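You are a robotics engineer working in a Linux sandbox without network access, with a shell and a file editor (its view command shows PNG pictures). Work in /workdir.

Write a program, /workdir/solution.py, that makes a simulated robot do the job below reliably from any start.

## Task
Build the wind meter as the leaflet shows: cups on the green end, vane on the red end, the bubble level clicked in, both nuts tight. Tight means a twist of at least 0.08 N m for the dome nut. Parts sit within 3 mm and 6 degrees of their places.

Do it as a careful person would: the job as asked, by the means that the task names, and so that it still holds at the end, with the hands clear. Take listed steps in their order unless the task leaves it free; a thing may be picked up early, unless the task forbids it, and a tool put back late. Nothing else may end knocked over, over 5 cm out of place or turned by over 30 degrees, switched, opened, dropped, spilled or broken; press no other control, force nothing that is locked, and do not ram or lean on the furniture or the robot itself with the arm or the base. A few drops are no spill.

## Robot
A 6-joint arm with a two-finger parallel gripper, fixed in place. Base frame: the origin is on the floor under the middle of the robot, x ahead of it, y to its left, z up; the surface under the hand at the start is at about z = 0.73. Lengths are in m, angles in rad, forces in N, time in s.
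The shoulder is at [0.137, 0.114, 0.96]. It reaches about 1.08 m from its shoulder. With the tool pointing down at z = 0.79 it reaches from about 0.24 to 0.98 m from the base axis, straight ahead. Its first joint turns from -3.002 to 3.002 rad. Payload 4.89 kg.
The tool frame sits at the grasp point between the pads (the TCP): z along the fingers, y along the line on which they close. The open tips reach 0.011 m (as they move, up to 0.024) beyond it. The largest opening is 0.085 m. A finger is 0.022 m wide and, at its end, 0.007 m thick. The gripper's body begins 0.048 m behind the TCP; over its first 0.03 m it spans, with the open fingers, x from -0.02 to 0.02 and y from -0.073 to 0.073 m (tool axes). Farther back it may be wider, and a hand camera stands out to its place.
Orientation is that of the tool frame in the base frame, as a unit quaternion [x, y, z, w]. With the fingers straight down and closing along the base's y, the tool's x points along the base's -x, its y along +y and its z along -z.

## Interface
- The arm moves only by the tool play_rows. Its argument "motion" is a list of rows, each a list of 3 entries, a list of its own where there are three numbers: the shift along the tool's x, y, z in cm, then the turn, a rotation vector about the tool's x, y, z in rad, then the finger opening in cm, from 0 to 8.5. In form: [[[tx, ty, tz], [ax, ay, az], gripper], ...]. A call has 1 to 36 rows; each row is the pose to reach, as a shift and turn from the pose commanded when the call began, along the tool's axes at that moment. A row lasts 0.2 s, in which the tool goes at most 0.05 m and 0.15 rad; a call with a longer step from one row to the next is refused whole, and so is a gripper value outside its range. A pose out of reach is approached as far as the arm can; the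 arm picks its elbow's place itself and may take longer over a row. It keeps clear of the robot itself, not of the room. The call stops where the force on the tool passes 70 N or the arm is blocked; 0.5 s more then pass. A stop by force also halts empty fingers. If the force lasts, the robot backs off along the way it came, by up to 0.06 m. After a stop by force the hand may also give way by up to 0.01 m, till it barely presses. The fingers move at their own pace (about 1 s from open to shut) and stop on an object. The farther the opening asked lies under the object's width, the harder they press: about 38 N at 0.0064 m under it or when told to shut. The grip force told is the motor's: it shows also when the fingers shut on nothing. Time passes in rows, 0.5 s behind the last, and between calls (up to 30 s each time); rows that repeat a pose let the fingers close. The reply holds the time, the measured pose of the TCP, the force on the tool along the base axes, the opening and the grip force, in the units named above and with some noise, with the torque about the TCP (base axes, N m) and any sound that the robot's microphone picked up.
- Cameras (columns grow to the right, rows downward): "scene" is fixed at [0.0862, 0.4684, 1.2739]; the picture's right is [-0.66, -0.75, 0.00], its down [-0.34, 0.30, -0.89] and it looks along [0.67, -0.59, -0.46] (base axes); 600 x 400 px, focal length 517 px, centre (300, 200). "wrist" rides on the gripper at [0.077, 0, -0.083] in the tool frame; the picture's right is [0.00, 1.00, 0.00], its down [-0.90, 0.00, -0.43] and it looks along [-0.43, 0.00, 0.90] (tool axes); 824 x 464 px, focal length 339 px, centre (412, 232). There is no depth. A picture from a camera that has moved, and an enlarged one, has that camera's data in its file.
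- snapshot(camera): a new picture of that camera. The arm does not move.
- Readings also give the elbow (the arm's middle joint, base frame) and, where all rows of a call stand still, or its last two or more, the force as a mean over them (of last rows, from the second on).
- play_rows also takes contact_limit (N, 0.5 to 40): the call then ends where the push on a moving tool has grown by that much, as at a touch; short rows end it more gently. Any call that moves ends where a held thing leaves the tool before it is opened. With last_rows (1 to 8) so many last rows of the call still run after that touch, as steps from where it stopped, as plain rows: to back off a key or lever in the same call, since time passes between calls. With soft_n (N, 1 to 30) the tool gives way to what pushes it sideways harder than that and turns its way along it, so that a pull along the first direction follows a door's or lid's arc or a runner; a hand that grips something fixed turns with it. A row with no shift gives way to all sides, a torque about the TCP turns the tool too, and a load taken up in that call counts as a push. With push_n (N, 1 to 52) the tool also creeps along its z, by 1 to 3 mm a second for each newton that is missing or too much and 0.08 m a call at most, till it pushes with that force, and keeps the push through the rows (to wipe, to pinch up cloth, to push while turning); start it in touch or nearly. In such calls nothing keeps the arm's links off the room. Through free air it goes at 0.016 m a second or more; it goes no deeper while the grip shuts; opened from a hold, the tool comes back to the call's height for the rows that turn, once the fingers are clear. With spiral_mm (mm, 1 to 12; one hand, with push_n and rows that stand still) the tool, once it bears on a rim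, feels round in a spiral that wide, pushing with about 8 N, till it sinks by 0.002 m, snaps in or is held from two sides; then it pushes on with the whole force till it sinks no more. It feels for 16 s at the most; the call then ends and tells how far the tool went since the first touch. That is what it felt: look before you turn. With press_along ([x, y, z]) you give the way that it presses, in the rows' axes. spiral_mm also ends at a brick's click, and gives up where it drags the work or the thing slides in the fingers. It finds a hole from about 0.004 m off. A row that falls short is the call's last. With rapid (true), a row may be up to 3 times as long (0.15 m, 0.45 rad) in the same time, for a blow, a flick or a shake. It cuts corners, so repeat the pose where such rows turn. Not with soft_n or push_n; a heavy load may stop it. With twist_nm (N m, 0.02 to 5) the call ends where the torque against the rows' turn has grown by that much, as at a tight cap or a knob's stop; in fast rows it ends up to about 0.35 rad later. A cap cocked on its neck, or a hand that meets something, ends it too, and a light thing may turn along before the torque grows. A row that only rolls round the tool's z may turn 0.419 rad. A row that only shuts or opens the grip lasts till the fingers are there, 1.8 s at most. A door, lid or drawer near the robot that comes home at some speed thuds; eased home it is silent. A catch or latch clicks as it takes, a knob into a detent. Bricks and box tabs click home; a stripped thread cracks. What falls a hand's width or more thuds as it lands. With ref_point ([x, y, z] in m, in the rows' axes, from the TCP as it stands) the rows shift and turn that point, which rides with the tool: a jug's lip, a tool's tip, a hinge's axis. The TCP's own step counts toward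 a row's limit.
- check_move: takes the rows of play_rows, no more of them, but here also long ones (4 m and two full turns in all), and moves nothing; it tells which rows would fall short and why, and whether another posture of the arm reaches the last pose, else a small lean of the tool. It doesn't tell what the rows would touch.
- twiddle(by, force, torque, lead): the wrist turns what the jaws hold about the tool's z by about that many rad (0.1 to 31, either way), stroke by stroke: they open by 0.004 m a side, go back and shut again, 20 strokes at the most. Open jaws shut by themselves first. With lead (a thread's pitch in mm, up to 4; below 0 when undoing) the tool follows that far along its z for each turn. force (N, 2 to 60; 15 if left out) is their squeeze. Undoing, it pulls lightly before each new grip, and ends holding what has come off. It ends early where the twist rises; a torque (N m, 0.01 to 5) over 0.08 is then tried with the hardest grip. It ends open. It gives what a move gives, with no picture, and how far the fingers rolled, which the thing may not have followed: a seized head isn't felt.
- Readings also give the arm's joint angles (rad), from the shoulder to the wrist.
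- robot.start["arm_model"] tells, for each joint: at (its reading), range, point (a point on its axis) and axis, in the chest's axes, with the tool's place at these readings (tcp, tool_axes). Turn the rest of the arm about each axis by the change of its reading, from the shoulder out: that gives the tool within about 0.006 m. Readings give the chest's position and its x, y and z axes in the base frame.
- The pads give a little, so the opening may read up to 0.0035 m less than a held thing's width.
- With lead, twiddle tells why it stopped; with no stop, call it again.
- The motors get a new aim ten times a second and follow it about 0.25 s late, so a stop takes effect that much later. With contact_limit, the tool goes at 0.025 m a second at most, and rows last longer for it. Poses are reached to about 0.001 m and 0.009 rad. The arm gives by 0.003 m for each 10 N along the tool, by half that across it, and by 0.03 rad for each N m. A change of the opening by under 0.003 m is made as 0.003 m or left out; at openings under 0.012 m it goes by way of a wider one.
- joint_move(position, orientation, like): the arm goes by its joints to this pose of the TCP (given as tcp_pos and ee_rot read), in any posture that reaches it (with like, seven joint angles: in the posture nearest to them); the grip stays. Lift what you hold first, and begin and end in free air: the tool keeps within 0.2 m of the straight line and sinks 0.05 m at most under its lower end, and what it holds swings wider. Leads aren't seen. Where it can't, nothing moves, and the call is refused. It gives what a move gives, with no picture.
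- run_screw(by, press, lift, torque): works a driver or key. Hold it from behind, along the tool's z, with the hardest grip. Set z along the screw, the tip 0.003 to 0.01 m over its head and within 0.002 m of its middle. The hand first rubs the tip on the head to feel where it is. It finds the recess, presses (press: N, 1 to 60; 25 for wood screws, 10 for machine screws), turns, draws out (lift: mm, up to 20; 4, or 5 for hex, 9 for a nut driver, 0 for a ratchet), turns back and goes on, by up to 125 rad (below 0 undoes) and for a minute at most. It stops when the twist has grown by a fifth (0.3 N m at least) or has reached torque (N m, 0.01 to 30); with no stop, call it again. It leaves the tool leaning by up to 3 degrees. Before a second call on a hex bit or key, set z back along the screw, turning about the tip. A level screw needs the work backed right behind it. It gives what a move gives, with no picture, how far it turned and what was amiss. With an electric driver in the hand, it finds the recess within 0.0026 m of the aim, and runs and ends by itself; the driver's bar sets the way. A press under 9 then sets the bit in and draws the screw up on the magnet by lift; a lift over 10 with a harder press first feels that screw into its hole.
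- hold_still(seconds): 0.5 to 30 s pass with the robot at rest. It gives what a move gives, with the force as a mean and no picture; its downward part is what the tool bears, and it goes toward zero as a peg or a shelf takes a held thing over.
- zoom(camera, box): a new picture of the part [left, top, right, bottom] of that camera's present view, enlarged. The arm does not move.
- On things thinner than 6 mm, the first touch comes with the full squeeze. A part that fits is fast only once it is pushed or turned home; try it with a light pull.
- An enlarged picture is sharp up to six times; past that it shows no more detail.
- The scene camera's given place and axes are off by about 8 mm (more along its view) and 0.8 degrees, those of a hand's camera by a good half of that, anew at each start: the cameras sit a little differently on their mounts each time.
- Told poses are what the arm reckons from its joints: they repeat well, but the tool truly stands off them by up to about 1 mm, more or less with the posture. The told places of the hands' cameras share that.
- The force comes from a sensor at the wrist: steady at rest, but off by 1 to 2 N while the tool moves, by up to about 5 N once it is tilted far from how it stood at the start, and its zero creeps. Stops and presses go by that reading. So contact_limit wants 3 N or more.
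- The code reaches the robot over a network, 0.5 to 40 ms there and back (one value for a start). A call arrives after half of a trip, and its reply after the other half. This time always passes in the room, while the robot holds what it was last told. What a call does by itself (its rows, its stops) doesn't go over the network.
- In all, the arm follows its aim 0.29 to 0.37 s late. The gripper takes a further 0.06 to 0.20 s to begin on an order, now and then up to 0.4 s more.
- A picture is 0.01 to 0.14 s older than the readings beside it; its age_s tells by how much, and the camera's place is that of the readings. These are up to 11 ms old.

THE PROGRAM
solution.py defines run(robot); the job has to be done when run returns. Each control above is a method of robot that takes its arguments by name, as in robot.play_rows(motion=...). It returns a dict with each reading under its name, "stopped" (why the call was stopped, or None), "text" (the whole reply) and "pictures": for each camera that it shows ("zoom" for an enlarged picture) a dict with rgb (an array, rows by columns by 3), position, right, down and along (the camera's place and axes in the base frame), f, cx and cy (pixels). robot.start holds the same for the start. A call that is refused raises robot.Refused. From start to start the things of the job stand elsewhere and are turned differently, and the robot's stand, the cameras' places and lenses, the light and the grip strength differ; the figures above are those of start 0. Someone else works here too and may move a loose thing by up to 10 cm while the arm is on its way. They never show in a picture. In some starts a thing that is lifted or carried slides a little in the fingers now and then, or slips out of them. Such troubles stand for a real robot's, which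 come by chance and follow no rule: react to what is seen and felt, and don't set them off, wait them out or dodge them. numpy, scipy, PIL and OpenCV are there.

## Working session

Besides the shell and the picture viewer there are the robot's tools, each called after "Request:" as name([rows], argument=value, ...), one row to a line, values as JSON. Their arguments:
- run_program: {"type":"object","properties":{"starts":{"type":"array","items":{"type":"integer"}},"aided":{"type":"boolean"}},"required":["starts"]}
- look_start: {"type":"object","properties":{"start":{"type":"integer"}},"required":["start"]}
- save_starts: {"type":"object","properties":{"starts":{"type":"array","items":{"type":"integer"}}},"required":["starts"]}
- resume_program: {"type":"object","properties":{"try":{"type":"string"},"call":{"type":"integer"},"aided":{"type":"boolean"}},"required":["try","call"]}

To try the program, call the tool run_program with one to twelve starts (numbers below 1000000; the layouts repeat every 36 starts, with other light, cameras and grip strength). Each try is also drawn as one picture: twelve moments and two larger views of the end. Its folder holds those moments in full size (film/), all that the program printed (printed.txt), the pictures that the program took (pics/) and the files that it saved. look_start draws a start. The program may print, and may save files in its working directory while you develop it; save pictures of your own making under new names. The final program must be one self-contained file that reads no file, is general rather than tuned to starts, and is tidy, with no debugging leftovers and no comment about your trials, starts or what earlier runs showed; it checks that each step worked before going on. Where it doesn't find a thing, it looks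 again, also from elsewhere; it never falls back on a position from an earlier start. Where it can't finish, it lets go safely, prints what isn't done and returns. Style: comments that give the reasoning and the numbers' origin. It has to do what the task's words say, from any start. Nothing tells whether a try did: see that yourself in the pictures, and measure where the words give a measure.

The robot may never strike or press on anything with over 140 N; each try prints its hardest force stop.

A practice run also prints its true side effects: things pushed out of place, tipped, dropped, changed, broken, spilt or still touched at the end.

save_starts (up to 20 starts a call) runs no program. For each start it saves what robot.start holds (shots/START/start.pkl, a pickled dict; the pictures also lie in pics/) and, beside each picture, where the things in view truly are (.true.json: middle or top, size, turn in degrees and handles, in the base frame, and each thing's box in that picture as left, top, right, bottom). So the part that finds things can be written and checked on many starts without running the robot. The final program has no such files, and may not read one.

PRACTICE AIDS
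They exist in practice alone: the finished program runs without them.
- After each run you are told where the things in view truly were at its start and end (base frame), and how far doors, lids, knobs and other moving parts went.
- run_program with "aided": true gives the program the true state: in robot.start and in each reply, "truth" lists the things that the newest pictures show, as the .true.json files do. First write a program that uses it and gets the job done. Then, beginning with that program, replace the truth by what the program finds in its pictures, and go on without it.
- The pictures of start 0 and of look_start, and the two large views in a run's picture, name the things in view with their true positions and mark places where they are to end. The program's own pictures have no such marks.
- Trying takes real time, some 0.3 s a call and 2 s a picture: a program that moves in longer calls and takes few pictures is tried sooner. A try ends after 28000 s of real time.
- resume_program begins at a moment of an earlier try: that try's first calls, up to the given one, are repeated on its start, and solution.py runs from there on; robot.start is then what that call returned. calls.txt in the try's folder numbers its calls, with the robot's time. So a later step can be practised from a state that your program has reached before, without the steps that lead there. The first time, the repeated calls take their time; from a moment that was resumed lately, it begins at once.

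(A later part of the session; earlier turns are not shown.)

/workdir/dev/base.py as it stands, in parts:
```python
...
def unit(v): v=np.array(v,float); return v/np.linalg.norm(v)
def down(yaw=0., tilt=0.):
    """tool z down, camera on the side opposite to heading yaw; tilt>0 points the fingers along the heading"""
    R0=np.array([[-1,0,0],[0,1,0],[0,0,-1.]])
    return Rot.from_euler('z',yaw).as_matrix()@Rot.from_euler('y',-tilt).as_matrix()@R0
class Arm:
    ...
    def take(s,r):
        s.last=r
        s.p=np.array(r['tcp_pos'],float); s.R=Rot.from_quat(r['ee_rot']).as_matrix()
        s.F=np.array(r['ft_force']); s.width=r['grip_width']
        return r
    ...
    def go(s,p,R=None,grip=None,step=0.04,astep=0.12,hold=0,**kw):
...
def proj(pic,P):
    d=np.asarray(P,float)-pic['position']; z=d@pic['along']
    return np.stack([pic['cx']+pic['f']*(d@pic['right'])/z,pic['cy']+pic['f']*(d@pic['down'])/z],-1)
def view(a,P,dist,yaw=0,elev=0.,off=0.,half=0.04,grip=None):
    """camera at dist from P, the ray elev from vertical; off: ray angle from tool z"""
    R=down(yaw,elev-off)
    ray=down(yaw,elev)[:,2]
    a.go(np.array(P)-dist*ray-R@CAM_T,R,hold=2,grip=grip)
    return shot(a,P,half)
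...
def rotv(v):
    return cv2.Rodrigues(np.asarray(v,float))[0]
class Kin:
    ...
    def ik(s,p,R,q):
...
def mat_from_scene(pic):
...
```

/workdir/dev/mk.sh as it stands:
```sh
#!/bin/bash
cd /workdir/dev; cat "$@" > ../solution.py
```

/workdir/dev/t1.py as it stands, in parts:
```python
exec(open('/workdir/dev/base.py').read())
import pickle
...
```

View /workdir/pics/m.png

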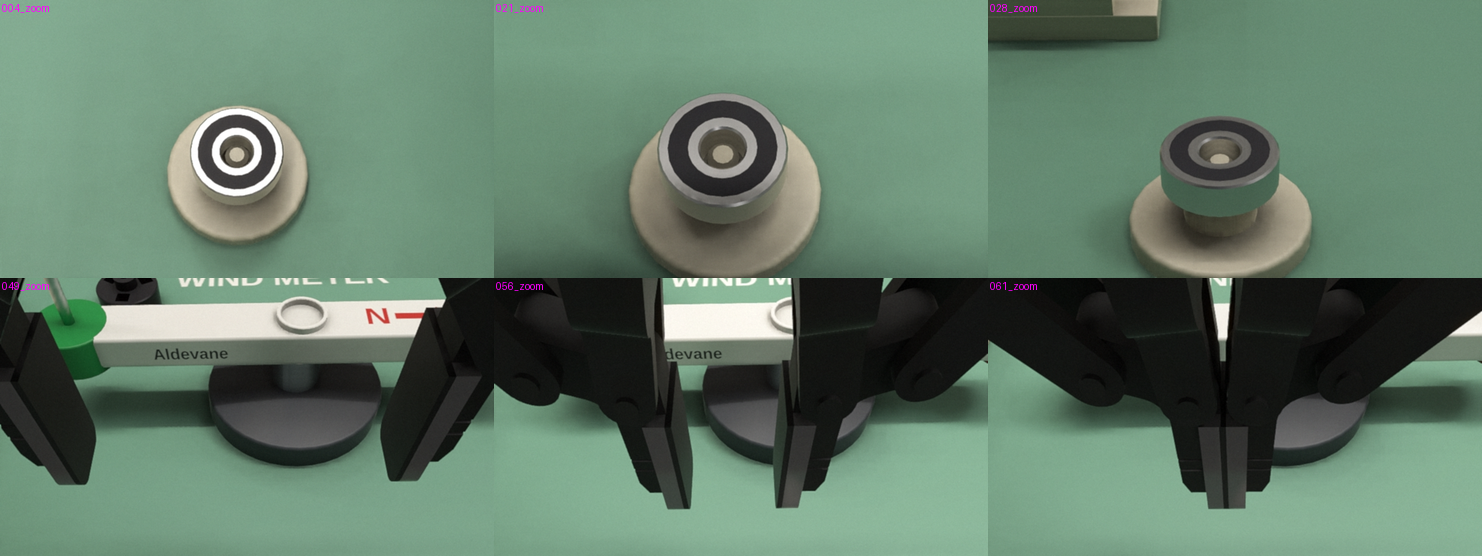

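```bash
cd /workdir/dev; cat > vis0.py <<'EOF'
exec(open('/workdir/dev/base.py').read())
import json,glob
from PIL import Image
from scipy.optimize import least_squares
def load(f):
    d=json.load(open(f[:-4]+'.json')); d={k:(np.array(v) if isinstance(v,list) else v) for k,v in d.items()}
    d['rgb']=np.array(Image.open(f).convert('RGB')); return d
class View:
    def __init__(s,pic,cal=np.zeros(7)):
        s.pic=pic; s.img=cv2.GaussianBlur(np.sqrt(pic['rgb'].astype(np.float32)+6)*16,(0,0),0.8)
        u,_,vt=np.linalg.svd(np.array([pic['right'],pic['down'],pic['along']]).T); s.R0=u@vt
        s.setcal(cal)
    def setcal(s,cal):
        s.C=s.pic['position']+s.R0@cal[:3]; s.R=s.R0@rotv(cal[3:6]); s.f=s.pic['f']*(1+cal[6]); s.c=np.array([s.pic['cx'],s.pic['cy']])-.5
    def project(s,P):
        d=(np.asarray(P)-s.C)@s.R; return s.c+s.f*d[...,:2]/d[...,2:]
    def ray(s,uv):
        d=(np.asarray(uv,float)-s.c)/s.f; return np.concatenate([d,np.ones_like(d[...,:1])],-1)@s.R.T
    def onplane(s,uv,z):
        d=s.ray(uv); return s.C+d*((z-s.C[2])/d[...,2:])
    def edges(s,P,T,reach):
        uv=s.project(P); t=s.project(P+1e-4*T)-uv; t/=np.linalg.norm(t,axis=1,keepdims=True); n=np.c_[t[:,1],-t[:,0]]
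        k=np.arange(-reach-2,reach+3.)
        g=(uv[:,None,None]+k[:,None,None]*n[:,None,None]+np.arange(-3,4,1.5)[:,None]*t[:,None,None]).astype(np.float32).reshape(len(P),-1,2)
        pr=cv2.remap(s.img,g,None,cv2.INTER_LINEAR,borderMode=cv2.BORDER_REPLICATE).reshape(len(P),len(k),-1,3).mean(2)
        e=np.linalg.norm(pr[:,2:]-pr[:,:-2],axis=2)
        a,b,c=e[:,:-2],e[:,1:-1],e[:,2:]
        pk=(b>=a)&(b>c); off=k[2:-2]+0.5*(a-c)/np.minimum(a-2*b+c,-1e-6)*pk
        return uv,n,off,pk*b
def ring(r,z=0,n=72):
    a=np.arange(n)*2*np.pi/n; return np.c_[r*np.cos(a),r*np.sin(a),np.full(n,z)],np.c_[-np.sin(a),np.cos(a),np.zeros(n)]
def fitfree(views,model,x,scale,reaches=(12,5,3),e0=8):
    """model(x)->(P,T); generic soft-assign fit"""
    x=np.array(x,float)
    for reach in reaches:
        E=[v.edges(*model(x,v),reach) for v in views]
        for sig in np.geomspace(reach/2,max(.7,reach/6),5):
            JJ=[];rr=[];ww=[]
            for v,(uv,n,off,e) in zip(views,E):
                f=lambda x:((v.project(model(x,v)[0])-uv)*n).sum(1)
                d=f(x); J=np.stack([(f(x+np.eye(len(x))[i]*scale[i]*1e-2)-d)*1e2 for i in range(len(x))],1)
                p=e**2/(e**2+e0**2)*np.sqrt(e/e0)*np.exp(-.5*((off-d[:,None])/sig)**2); S=p.sum(1)
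                JJ.append(J);rr.append((p*off).sum(1)/(S+1e-9)-d);ww.append(S/(S+.2))
            J=np.vstack(JJ);r=np.concatenate(rr);w=np.concatenate(ww)
            x=x+scale*np.linalg.solve((J.T*w)@J+np.eye(len(x))*1e-2,(J.T*w)@r)
    return x,w.mean(),np.sqrt((w*r*r).sum()/w.sum())
def shift_search(v,P,T,rad):
    g=cv2.cvtColor(v.img,cv2.COLOR_RGB2GRAY); gx=cv2.Sobel(g,cv2.CV_32F,1,0,ksize=3)/8; gy=cv2.Sobel(g,cv2.CV_32F,0,1,ksize=3)/8
    uv=v.project(P); t=v.project(P+1e-4*T)-uv; t/=np.linalg.norm(t,axis=1,keepdims=True)
    pad=rad+400; gx=np.pad(cv2.GaussianBlur(gx,(0,0),2),pad); gy=np.pad(cv2.GaussianBlur(gy,(0,0),2),pad)
    S=0
    for (u,w),tt in zip(np.round(uv).astype(int)+pad,t):
        S=S+np.sqrt(np.abs(gx[w-rad:w+rad+1,u-rad:u+rad+1]*tt[1]-gy[w-rad:w+rad+1,u-rad:u+rad+1]*tt[0]))
    j,i=np.unravel_index(S.argmax(),S.shape); return np.array([i-rad,j-rad])
EOF
cat > t2.py <<'EOF'
exec(open('/workdir/dev/vis0.py').read())
import sys
fs=sorted(glob.glob(sys.argv[1]+'/pics/*zoom.png'))[:18]
V=[View(load(f)) for f in fs]; X0=np.array([.653,.055,.755])
def m(x,v):
    a,b=ring(.0078*x[2]),ring(.0048*x[2]*x[3]); return np.vstack([a[0],b[0]])+[x[0],x[1],.755],np.vstack([a[1],b[1]])
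obs=[]
for v in V:
    x=np.r_[X0[:2],1,1]; d=shift_search(v,*m(x,v),150); x[:2]=v.onplane(v.project(X0)+d,.755)[:2]
    x,q,rms=fitfree([v],m,x,np.array([1e-3,1e-3,.1,.1]),(8,4,3)); obs.append((v.project([x[0],x[1],.755]),x[2]/np.linalg.norm(v.C-[x[0],x[1],.755])))
    print(x,round(q,2),round(rms,2))
def res(p,use,usef):
    cal=np.r_[p[3:9],p[9]*usef]; r=[]
    for i in use:
        v=V[i]; v.setcal(cal); D=np.linalg.norm(v.C-p[:3]); r+=list((v.project(p[:3])-obs[i][0])/v.f*D*1e3)
    return np.r_[r,p[3:6]*1e3/50,p[6:10]/.1]
for use,uf in((range(18),0),(range(18),1),(range(14),0),([0,2,4,5,7,9,10],0),([0,2,4,5,7,9,10,15,16],0)):
    s=least_squares(res,np.r_[X0,np.zeros(7)],args=(use,uf),x_scale=1e-3); print(s.x*1e3,'rms',np.sqrt(np.mean(s.fun[:-7]**2)).round(3))
    if len(use)==18:
        print(s.fun[:-7].round(2)); 
        print('radius',np.array([7.8*o[1]*np.linalg.norm(v.C-s.x[:3])/(1+s.x[9]*uf) for v,o in zip(V,obs)]).round(3))
EOF
python3 t2.py ../runs/008_start0
```

```text
[0.654  0.0575 0.9989 1.0461] 0.95 0.12
[0.6516 0.0579 0.9967 1.0486] 0.95 0.11
[0.6498 0.0564 0.999  1.0456] 0.95 0.12
[0.6495 0.0542 0.9965 1.0498] 0.95 0.13
[0.6507 0.0524 1.     1.0433] 0.95 0.13
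[0.6503 0.053  0.9971 1.0324] 0.94 0.25
[0.6497 0.0554 0.9974 1.0364] 0.95 0.26
[0.6509 0.0573 0.9973 1.0332] 0.94 0.25
[0.6527 0.0576 0.998  1.0371] 0.95 0.24
[0.6548 0.0568 0.9963 1.0396] 0.95 0.26
[0.6494 0.0571 0.9897 1.0263] 0.91 0.44
[0.6503 0.0568 0.9965 1.0294] 0.93 0.32
[0.6487 0.0538 0.9884 1.0254] 0.9 0.44
[0.652  0.0585 0.9893 1.0297] 0.92 0.44
[0.6505 0.0563 1.0034 1.0438] 0.95 0.12
[0.651  0.0568 1.0015 1.0467] 0.95 0.19
[0.6489 0.0554 0.9938 1.0432] 0.95 0.2
[0.6482 0.0573 0.9914 1.0339] 0.93 0.19
[652.5732  54.8271 754.8099  -2.9213  -0.7908  -0.7435 -13.6588   3.9999  10.2507   0.    ] rms 0.097
[-0.03 -0.08  0.08  0.1   0.07  0.08 -0.04 -0.04 -0.04 -0.1   0.19  0.2  -0.09 -0.09 -0.17 -0.06  0.23 -0.02 -0.03  0.01 -0.19 -0.04  0.09 -0.12  0.04  0.16 -0.06 -0.07 -0.09 -0.03  0.06  0.01  0.03
  0.05 -0.04  0.03]
radius [7.843 7.828 7.846 7.825 7.852 7.869 7.865 7.865 7.871 7.858 7.857 7.867 7.858 7.852 7.859 7.839 7.836 7.835]
[652.5734  54.8271 754.8121  -2.9204  -0.786   -0.6902 -13.6455   3.9971  10.2505  -0.2332] rms 0.097
[-0.03 -0.08  0.08  0.1   0.06  0.08 -0.04 -0.04 -0.04 -0.1   0.19  0.2  -0.09 -0.09 -0.17 -0.06  0.23 -0.02 -0.03  0.01 -0.19 -0.04  0.09 -0.12  0.04  0.16 -0.06 -0.07 -0.09 -0.03  0.06  0.01  0.03
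  0.05 -0.04  0.02]
radius [7.843 7.828 7.847 7.825 7.852 7.868 7.864 7.864 7.87  7.858 7.857 7.867 7.858 7.851 7.859 7.839 7.836 7.836]
[652.5854  54.8284 755.0279  -3.183    0.9984   3.3657  -4.5706   5.9502   4.6944   0.    ] rms 0.106
[652.6119  54.8338 755.1516  -3.2562   1.1971   3.1316  -3.9786   6.1643   4.8875   0.    ] rms 0.103
[652.5985  54.8279 754.9764  -3.0417  -0.4896  -0.8086 -12.6828   4.4866  10.3911   0.    ] rms 0.095
```

```bash
cd /workdir/dev; cat > t3.py <<'EOF'
exec(open('/workdir/dev/vis0.py').read())
CAL=np.array([-2.9213,-0.7908,-0.7435,-13.6588,3.9999,10.2507,0])*1e-3
fs=sorted(glob.glob('../runs/005_start0/pics/*zoom.png'))
V=[View(load(f),CAL) for f in fs]
def arc(r,z,v,c,side):
    P,T=ring(r,z); 
    if side:
        az=np.arctan2(*(v.C[:2]-c)[::-1]); a=az+(0 if side>0 else np.pi)+np.linspace(-1.2,1.2,40)
        P=np.c_[r*np.cos(a),r*np.sin(a),np.full(40,z)];T=np.c_[-np.sin(a),np.cos(a),0*a]
    return P+np.r_[c,0],T
parts={'speed':(0,[.670,.191],[(13,747,0),(3.3,747,0),(13,738,1)]),
'tall':(1,[.610,.115],[(13,788,0),(9.5,788,0),(3.3,785,0),(18,738,1),(9.5,785,-1)]),
'cuphub':(2,[.861,-.017],[(20,754,0),(7.2,760,0),(3.3,760,0),(20,738,1)]),
'dir':(3,[.911,-.152],[(13,747,0),(3.3,747,0),(13,738,1)]),
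'short':(4,[.603,-.113],[(13,766,0),(9.5,766,0),(3.3,763,0),(18,738,1),(9.5,763,-1)]),
'vanehub':(5,[.672,-.397],[(20,754,0),(7.2,760,0),(3.3,760,0),(20,738,1)]),
'bearing':(6,[.653,.055],[(9,755,0),(7.85,755,0),(5,755,0),(3.3,755,0),(9,749,1),(14,741,0)]),
'nut':(7,[.579,-.266],[(11.5,748,0),(11.5,738,1)]),
'level':(8,[.635,-.163],[(9.5,750,0),(3.7,750,0),(2.3,750,0),(9.5,738,1)]),
'seat':(9,[.768,-.125],[(11.5,790,0),(10,790,0),(11.5,787,1)])}
tiles=[]
for n,(k,c,cs) in parts.items():
    vs=V[2*k:2*k+2]; r,z,_=cs[0]
    P,T=arc(r/1e3,z/1e3,None,c,0); d=shift_search(vs[0],P,T,80); c=vs[0].onplane(vs[0].project(np.r_[c,z/1e3])+d,z/1e3)[:2]
    x,q,rms=fitfree(vs,lambda x,v:arc(x[3],x[2],v,x[:2],0),np.r_[c,z/1e3,r/1e3],np.full(4,1e-3),(14,6,3)); c=x[:2]
    print(n,(x*1e3).round(2)); im=[v.pic['rgb'].copy() for v in vs]
    for r,z,s in cs:
        u=vs if s==0 else vs[1:]
        y,q,rms=fitfree(u,lambda y,v:arc(y[0],y[1],v,c,s),[r/1e3,z/1e3],np.full(2,1e-3),(8,4,3)); print('   r,z',(y*1e3-[0,738]).round(2),round(q,2),round(rms,2))
        for v,i in zip(vs,im):
            for p in v.project(arc(y[0],y[1],v,c,s)[0]): cv2.circle(i,tuple(np.round(p).astype(int)),1,(255,0,255),-1)
    tiles.append(im[1][::-1,::-1][30:,212:612])
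Image.fromarray(np.vstack([np.hstack(tiles[:5]),np.hstack(tiles[5:])])).resize((1600,694)).save('../pics/m.png')
EOF
python3 t3.py
```

```text
speed [669.53 190.72 746.41  13.44]
   r,z [13.44  8.41] 0.82 0.53
   r,z [3.26 8.47] 0.73 0.54
   r,z [13.49  0.03] 0.91 0.25
tall [609.67 114.91 787.22  13.53]
   r,z [13.53 49.22] 0.9 0.17
   r,z [10.31 49.75] 0.82 0.31
   r,z [ 3.35 46.76] 0.94 0.28
   r,z [19.    0.09] 0.87 0.13
   r,z [ 8.54 47.62] 0.69 0.62
cuphub [860.65 -17.03 752.52  20.99]
   r,z [20.99 14.52] 0.76 0.59
   r,z [ 7.52 21.13] 0.59 0.62
   r,z [ 3.28 21.28] 0.77 0.82
   r,z [21.42  0.4 ] 0.6 0.33
dir [ 910.86 -152.14  745.38   13.48]
   r,z [13.48  7.38] 0.85 0.48
   r,z [3.34 7.51] 0.78 0.81
   r,z [13.48 -1.07] 0.9 0.39
short [ 602.71 -113.18  764.99   13.54]
   r,z [13.54 26.99] 0.86 0.46
   r,z [10.32 27.53] 0.82 0.59
   r,z [ 3.31 24.52] 0.87 0.69
   r,z [19.   -0.07] 0.85 0.49
   r,z [ 8.6  25.32] 0.62 0.63
vanehub [ 671.38 -397.    752.81   20.84]
   r,z [20.51 15.68] 0.66 0.88
   r,z [ 7.55 21.58] 0.53 0.66
   r,z [ 3.23 21.63] 0.69 0.63
   r,z [20.51 -1.63] 0.65 0.6
bearing [651.71  54.58 754.28   8.69]
   r,z [ 8.69 16.28] 0.59 0.8
   r,z [ 8.09 17.31] 0.39 0.97
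   r,z [ 4.99 17.29] 0.42 1.06
   r,z [ 3.23 17.44] 0.52 0.74
   r,z [ 9.25 11.12] 0.57 0.91
   r,z [14.68  3.53] 0.38 0.86
nut [ 578.62 -266.22  748.74   11.95]
   r,z [11.96 10.73] 0.71 0.6
   r,z [12.1   0.05] 0.85 0.45
level [ 629.53 -166.06  749.19    9.92]
   r,z [ 9.93 11.18] 0.81 0.67
   r,z [ 3.46 11.71] 0.86 0.65
   r,z [ 2.3  11.76] 0.9 0.61
   r,z [10.01  0.32] 0.81 0.51
seat [ 766.95 -124.55  791.76   11.46]
   r,z [11.59 50.81] 0.43 0.85
   r,z [10.27 52.07] 0.43 0.82
   r,z [13.05 52.87] 0.74 0.69
```

View /workdir/pics/m.png

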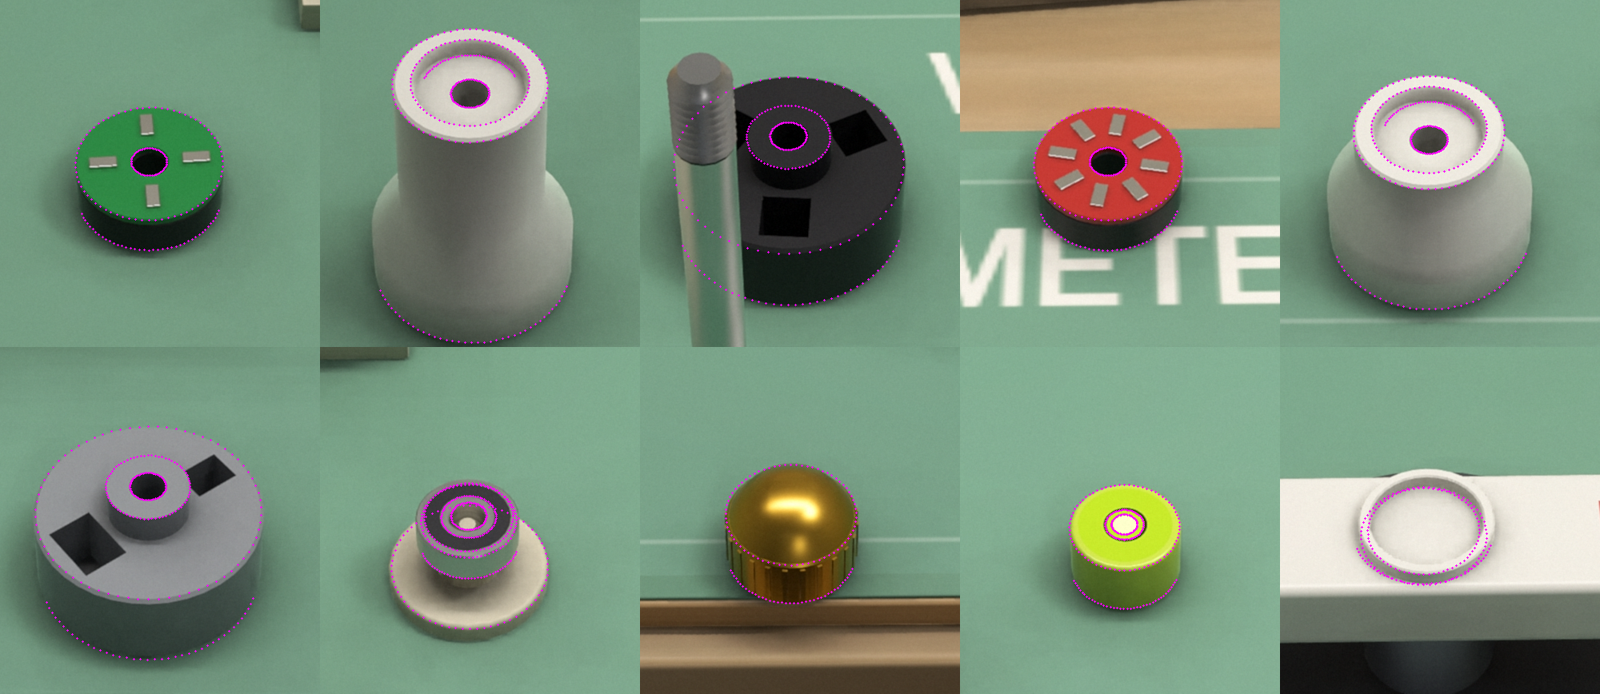

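```bash
cd /workdir/dev; cat >> vis0.py <<'EOF'
CAL0=np.array([-2.9213,-0.7908,-0.7435,-13.6588,3.9999,10.2507,0])*1e-3
def rect(v,o,ex,ey,xr,yr,ppm=10,gamma=0.6,tick=5):
    xs=np.arange(xr[0],xr[1],1/ppm); ys=np.arange(yr[1],yr[0],-1/ppm)
    P=np.array(o)+(xs[None,:,None]*unit(ex)+ys[:,None,None]*unit(ey))*1e-3
    im=cv2.remap(v.pic['rgb'],v.project(P).astype(np.float32),None,cv2.INTER_CUBIC)
    im=(255*(im/255.)**gamma).astype(np.uint8)
    for x in range(int(np.ceil(xr[0]/tick))*tick,int(xr[1]),tick):
        for y in range(int(np.ceil(yr[0]/tick))*tick,int(yr[1]),tick):
            cv2.circle(im,(round((x-xr[0])*ppm),round((yr[1]-y)*ppm)),2 if (x%10==0 and y%10==0) else 1,(255,0,255) if x and y else (0,0,255),-1)
        if x%10==0: cv2.putText(im,str(x),(round((x-xr[0])*ppm)-8,12),0,.4,(0,0,255))
    for y in range(int(np.ceil(yr[0]/10))*10,int(yr[1]),10): cv2.putText(im,str(y),(0,round((yr[1]-y)*ppm)+4),0,.4,(0,0,255))
    return im
def sheet(rows,f='/workdir/pics/m.png'):
    R=[np.hstack([np.pad(i,((0,max(j.shape[0] for j in r)-i.shape[0]),(0,4),(0,0))) for i in r]) for r in rows]
    Image.fromarray(np.vstack([np.pad(r,((0,4),(0,max(j.shape[1] for j in R)-r.shape[1]),(0,0))) for r in R])).save(f)
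EOF
cat > t4.py <<'EOF'
exec(open('/workdir/dev/vis0.py').read())
V=[View(load(f),CAL0) for f in sorted(glob.glob('../runs/006_start0/pics/*zoom.png'))]
U=[View(load(f),CAL0) for f in sorted(glob.glob('../runs/005_start0/pics/*zoom.png'))]
X,Y,Z=np.eye(3)
d=np.array([np.cos(np.radians(168)),np.sin(np.radians(168)),-.3])
sheet([[rect(V[0],[.730,.09,.768],Y,-X,(-10,85),(-22,10)),rect(U[4],[.8607,-.017,.754],X,Y,(-23,23),(-23,23),gamma=.45),rect(U[10],[.6714,-.397,.754],X,Y,(-23,23),(-23,23))],
 [rect(V[2],[.728,.09,.768],Y,Z,(-10,85),(-28,20)),rect(V[5],[.873,.26,.743],d,np.cross(Z,d),(-10,85),(-24,24),ppm=10)],
 [rect(V[10],[.756,-.34,.768],-Y,Z,(-10,110),(-22,52),ppm=8),rect(V[12],[.831,-.34,.768],-Y,X,(-10,65),(-12,12))]])
EOF
python3 t4.py
```

```text
(no output)
```

View /workdir/pics/m.png

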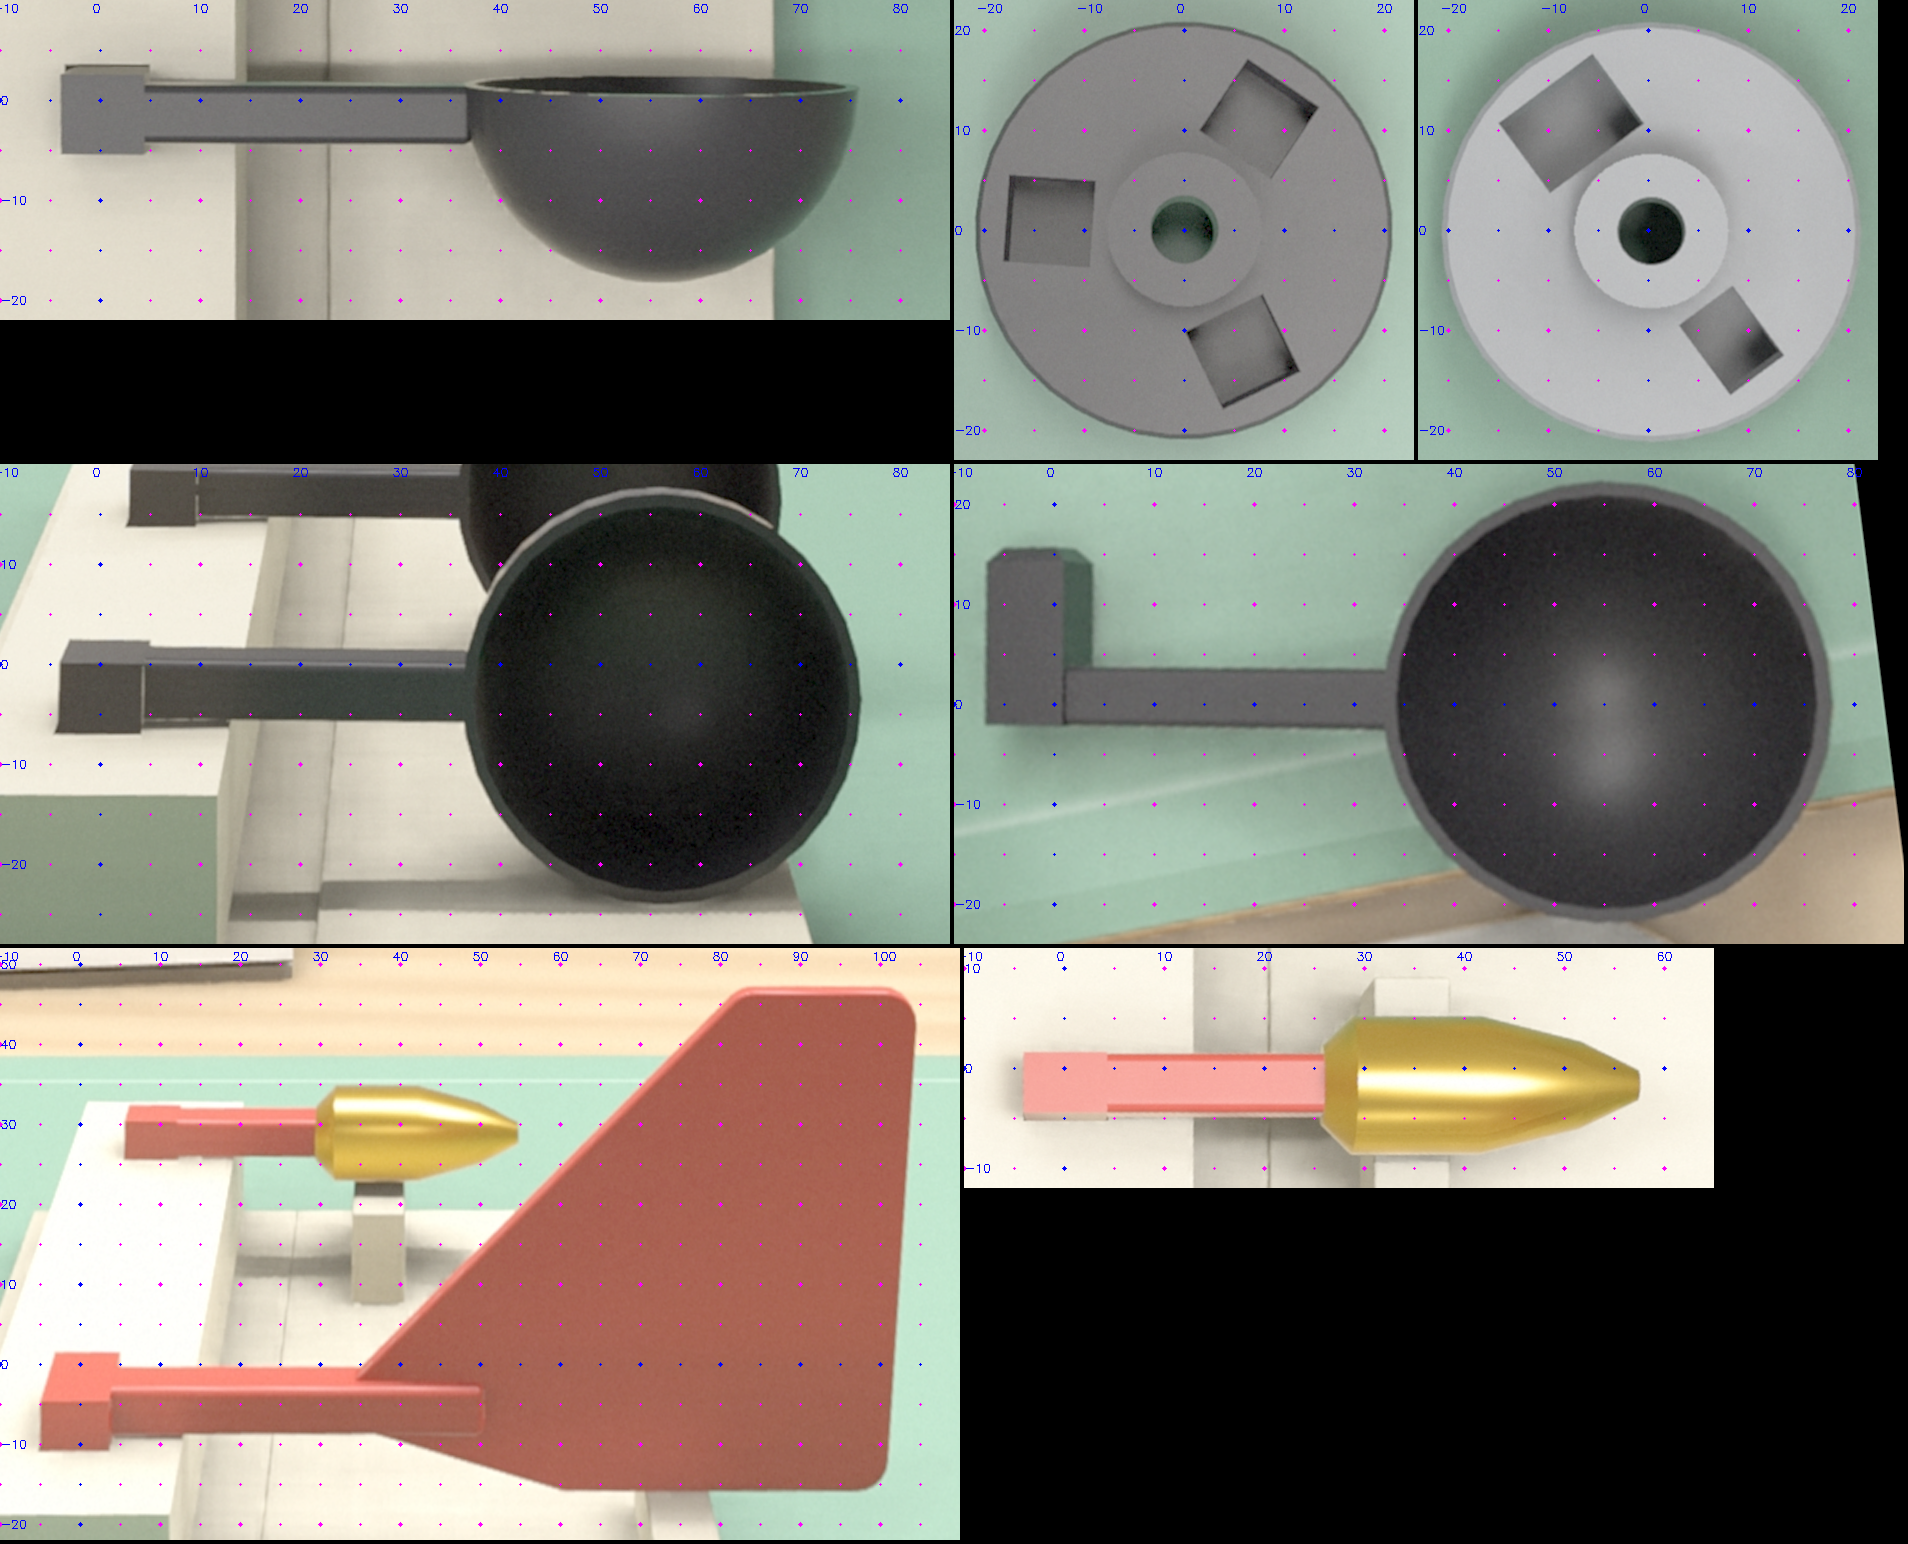

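```bash
cd /workdir/dev; cat > e1.py <<'EOF'
def run(robot):
    a=Arm(robot); k=Kin(robot.start)
    q=lambda: np.array(a.last['joint angles'])[k.idx]
    def err(p,R): return (a.p-p)*1e3, Rot.from_matrix(a.R@R.T).as_rotvec()*1e3
    sc=robot.start['pictures']['scene']
    P=np.array([.62,0.0,.92]); az=np.arctan2(*(P-sc['position'])[1::-1])
    for y,g in((az+np.pi/2,1.),(az,1.),(az,4.2)):
        R=down(y); a.go(P,R,grip=g,hold=3); print('first',*err(P,R))
        for i in range(3):
            a.go(P,R); print('   corr',*err(P,R))
        u,v=proj(sc,P+[0,0,.07]); robot.zoom(camera='scene',box=[int(u-150),int(v-100),int(u+150),int(v+100)])
    R=down(0); a.go(P,R,grip=0)
    for d in (.0003,.0003,.0003,-.0003,-.0003,.001,-.001):
        p0=a.p; a.take(robot.play_rows(motion=[[[d*100,0,0],[0,0,0],0]])); print(d*1e3,(a.p-p0)*1e3)
    # look at the shafts
    for S in ([.768,-.01,.83],[.768,-.24,.82]):
        a.go([a.p[0],a.p[1],.96]); view(a,S,.27,0,1.05,.2,half=.05); view(a,np.array(S)+[0,0,.035],.2,0,.9,.2,half=.02)
    a.go([a.p[0],a.p[1],.96])
    a.go([.768,-.04,.93],down(0)); a.go([.768,-.04,.825],down(0))
    r=a.go([.768,-.04,.80],contact_limit=3); print(a.p,a.F)
    for i in range(5):
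        a.take(robot.play_rows(motion=[[[0,0,.2],[0,0,0],0]]*3)); print(a.p,a.F)
    a.go([.768,-.04,.95],down(0))
    a.go([.70,.03,1.0],down(0))
    Rh=down(0,np.pi/2)@rotv([0,0,np.pi/2]); 
    for Rh in (Rh,Rh@rotv([0,0,np.pi])):
      for q6 in (-2,0,2):
        s=k.ik(np.array([.72,.03,.97]),Rh,q()+[0,0,0,-1.57,-3.14,0]-[0,0,0,0,0,q()[5]-q6]); print(s)
    like=np.insert(s,2,0)
    try:
        r=a.take(robot.joint_move(position=[.72,.03,.97],orientation=Rot.from_matrix(Rh).as_quat().tolist(),like=like.tolist())); print(r['text'])
    except robot.Refused as e: print('refused',e)
    robot.snapshot(camera='scene')
EOF
./mk.sh base.py e1.py
```

```text
(no output)
```

Request:
run_program(starts=[0], aided=true)

```text
start 0: the program ran to its end; ended at 55 s after 46 calls; force stops 0; side effects: none; picture: runs/009_start0/film.png
truly, at the start (base frame, m): cross arm on its foot middle [0.768, -0.125, 0.806], turned -90.0 degrees; speed sensor middle [0.67, 0.191, 0.742], turned 94.0 degrees; tall housing middle [0.61, 0.115, 0.763], turned 170.0 degrees; ball bearing middle [0.653, 0.055, 0.752], turned -90.0 degrees; cup hub middle [0.861, -0.017, 0.749], turned 176.0 degrees; wind cup middle [0.839, 0.267, 0.744], turned 168.0 degrees; wind cup middle [0.8, 0.126, 0.764], turned 90.0 degrees; wind cup middle [0.738, 0.126, 0.764], turned 90.0 degrees; direction sensor middle [0.911, -0.152, 0.742], turned 79.0 degrees; short housing middle [0.603, -0.113, 0.752], turned -30.0 degrees; ball bearing middle [0.653, -0.305, 0.752], turned -90.0 degrees; vane hub middle [0.672, -0.397, 0.749], turned -54.0 degrees; vane tail middle [0.756, -0.39, 0.783], turned -90.0 degrees; vane pointer middle [0.831, -0.367, 0.761], turned -90.0 degrees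; dome nut middle [0.598, 0.217, 0.747], turned 125.0 degrees; dome nut middle [0.579, -0.266, 0.747], turned 99.0 degrees
truly, at the end (base frame, m): cross arm on its foot middle [0.768, -0.123, 0.806], turned -89.0 degrees; speed sensor middle [0.67, 0.191, 0.742], turned 94.0 degrees; tall housing middle [0.61, 0.115, 0.763], turned 170.0 degrees; ball bearing middle [0.653, 0.055, 0.752], turned -90.0 degrees; cup hub middle [0.861, -0.017, 0.749], turned 176.0 degrees; wind cup middle [0.839, 0.267, 0.744], turned 168.0 degrees; wind cup middle [0.8, 0.126, 0.764], turned 90.0 degrees; wind cup middle [0.738, 0.126, 0.764], turned 90.0 degrees; direction sensor middle [0.911, -0.152, 0.742], turned 79.0 degrees; short housing middle [0.603, -0.113, 0.752], turned -30.0 degrees; vane hub middle [0.672, -0.397, 0.749], turned -54.0 degrees; vane tail middle [0.756, -0.39, 0.783], turned -90.0 degrees; dome nut middle [0.598, 0.217, 0.747], turned 125.0 degrees; dome nut middle [0.579, -0.266, 0.747], turned 99.0 degrees; bubble level middle [0.63, -0.166, 0.744], turned 95.0 degrees; left bearing peg middle [0.653, 0.055, 0.745], turned -90.0 degrees
first [-0.2 -0.2 -0.1] [ 1.8229  0.8256 -2.9382]
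   corr [-0.2 -0.3  0. ] [ 1.8229  0.8256 -2.9382]
   corr [ 0.3  0.6 -0.3] [-3.8146 -6.1181  5.1752]
   corr [ 0.3 -0.4  0.3] [-4.298   4.6411 -1.1148]
first [0.3 0.  0.4] [ 1.8724 -0.705   2.6928]
   corr [-0.4 -0.5 -0.5] [ 1.8724 -0.705   2.6928]
   corr [0.6 0.4 0.9] [ 1.8715 -0.7047 -5.4991]
   corr [-0.4 -0.4 -0.6] [2.5774 1.1674 2.6928]
first [ 0.5  0.2 -0.3] [-4.2071  5.8598  2.6928]
   corr [-0.8  0.   0.4] [-2.8187 -7.4859 -5.4991]
   corr [0.2 0.7 0.4] [2.5774 1.1674 2.6928]
   corr [ 0.2 -0.8 -0.9] [2.5774 1.1674 2.6928]
0.3 [0. 0. 0.]
0.3 [0. 0. 0.]
0.3 [-0.6  0.6  0. ]
-0.3 [0.1 0.  0.1]
-0.3 [ 0.5 -0.8  0.1]
1.0 [-0.7  0.7  0. ]
-1.0 [ 0.8 -0.6  0.3]
[ 0.7687 -0.0397  0.8313] [ 0.  -2.6  4.5]
[ 0.7686 -0.0397  0.8314] [ 0.3 -1.9  8.2]
[ 0.7687 -0.0393  0.8312] [ 0.  -0.7 12.2]
[ 0.7688 -0.0392  0.8312] [-0.1  1.  16.5]
[ 0.7692 -0.0391  0.831 ] [-0.9  2.7 20.7]
[ 0.7693 -0.0387  0.8307] [-1.1  4.2 23. ]
[-0.2539  0.326   2.0874  0.8425 -1.3169 -1.5708]
[-0.2539  0.3259  2.0873  0.8424 -1.3169 -1.5708]
None
None
[-0.2535  0.326   2.0873  0.8425 -1.3173  1.5708]
[-0.2535  0.3261  2.0874  0.8426 -1.3173  1.5708]
clock: 54.8
tcp_pos: [0.7201, 0.0303, 0.9697]
ee_rot: [0.499, -0.499, 0.502, -0.5]
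ft_force: [0.2, -2.5, 3.3]
ft_torque: [0.03, 0.46, 0.39]
grip_width: 0.0
grasp_force: 30.9
joint angles: [-0.253, 0.328, 0.0, 2.089, 0.852, -1.319, 1.571]
elbow: [0.1938, -0.0271, 1.362]
chest position: [0.0001, -0.0001, 0.96]
chest axes: [[1.0, 0.0, 0.0], [0.0, 1.0, 0.0], [0.0, 0.0, 1.0]]
```

```bash
cd /workdir/dev; cat > t4.py <<'EOF'
exec(open('/workdir/dev/vis0.py').read())
fs=sorted(glob.glob('../runs/009_start0/pics/*zoom.png'))
S=[View(load(f)) for f in fs[:3]]; V=[View(load(f),CAL0) for f in fs[3:]]
X,Y,Z=np.eye(3); P=np.array([.62,0,.92]); d=unit((P-S[0].C)*[1,1,0]); e=np.cross(d,Z)
sheet([[rect(s,P,e,Z,(-120,120),(-40,200),ppm=2.2,tick=10) for s in S],
[rect(V[0],[.768,-.01,.788],-Y,Z,(-25,25),(-30,60),ppm=6),rect(V[1],[.768,-.01,.874],-Y,Z,(-10,10),(-20,8),ppm=20),rect(V[2],[.768,-.24,.788],-Y,Z,(-25,25),(-30,60),ppm=6),rect(V[3],[.768,-.24,.852],-Y,Z,(-10,10),(-20,8),ppm=20)]])
EOF
python3 t4.py
```

```text
(no output)
```

View /workdir/pics/m.png

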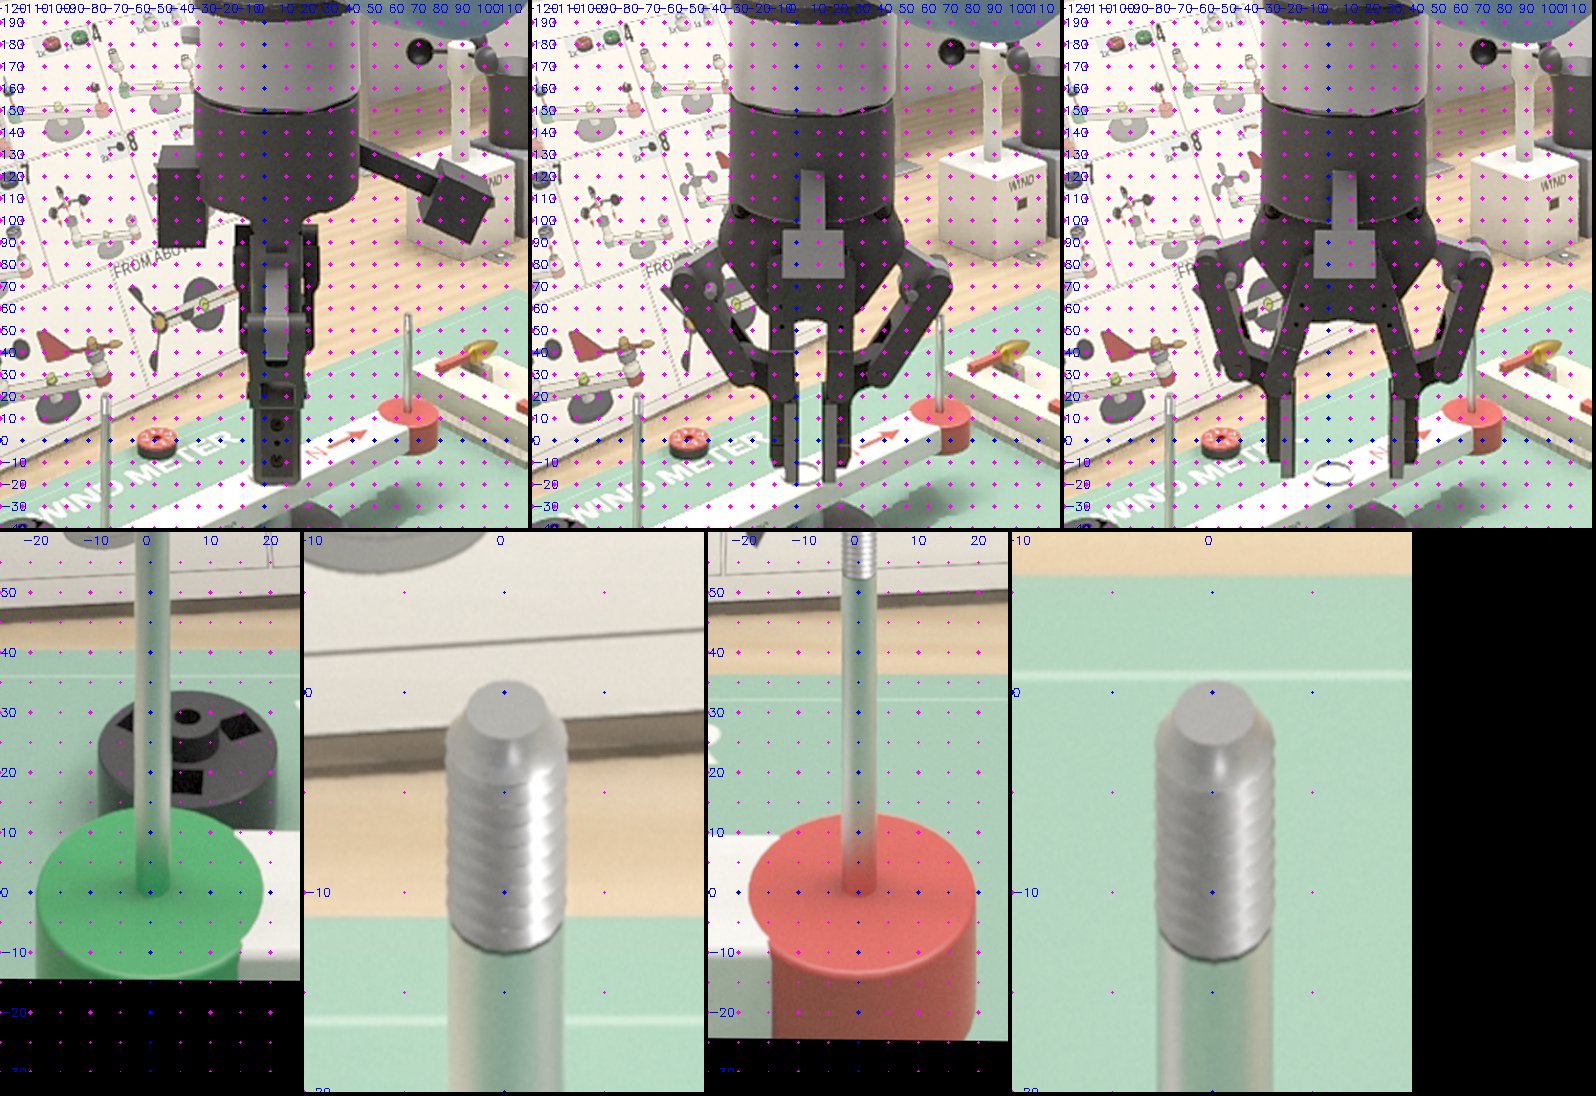

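```bash
cd /workdir/dev; cat > t4.py <<'EOF'
exec(open('/workdir/dev/vis0.py').read())
import pickle
out=[]
for s in (3,7,12,9):
    st=pickle.load(open(f'/workdir/shots/{s}/start.pkl','rb')); c,ang,wh=mat_from_scene(st['pictures']['scene'])
    V=[View(load(f)) for f in sorted(glob.glob(f'../runs/007_start{s}/pics/*zoom.png'))[:6]]
    fw=np.array([np.cos(ang),np.sin(ang),0]); lf=np.array([-fw[1],fw[0],0])
    a,b=np.mgrid[.32:-.24:-.00125,.55:-.55:-.00125]
    P=np.r_[c,.738]+a[...,None]*fw+b[...,None]*lf; best=np.full(a.shape,9.);im=np.zeros(a.shape+(3,),np.uint8)
    for v in V:
        uv=v.project(P); ok=(uv[...,0]>0)&(uv[...,0]<823)&(uv[...,1]>0)&(uv[...,1]<430)
        d=np.where(ok,np.linalg.norm(P[...,:2]-v.C[:2],axis=2),9); m=d<best; best[m]=d[m]
        im[m]=cv2.remap(v.pic['rgb'],uv.astype(np.float32),None,1)[m]
    out.append(im)
sheet([out[:2],out[2:]])
EOF
python3 t4.py
```

```text
(no output)
```

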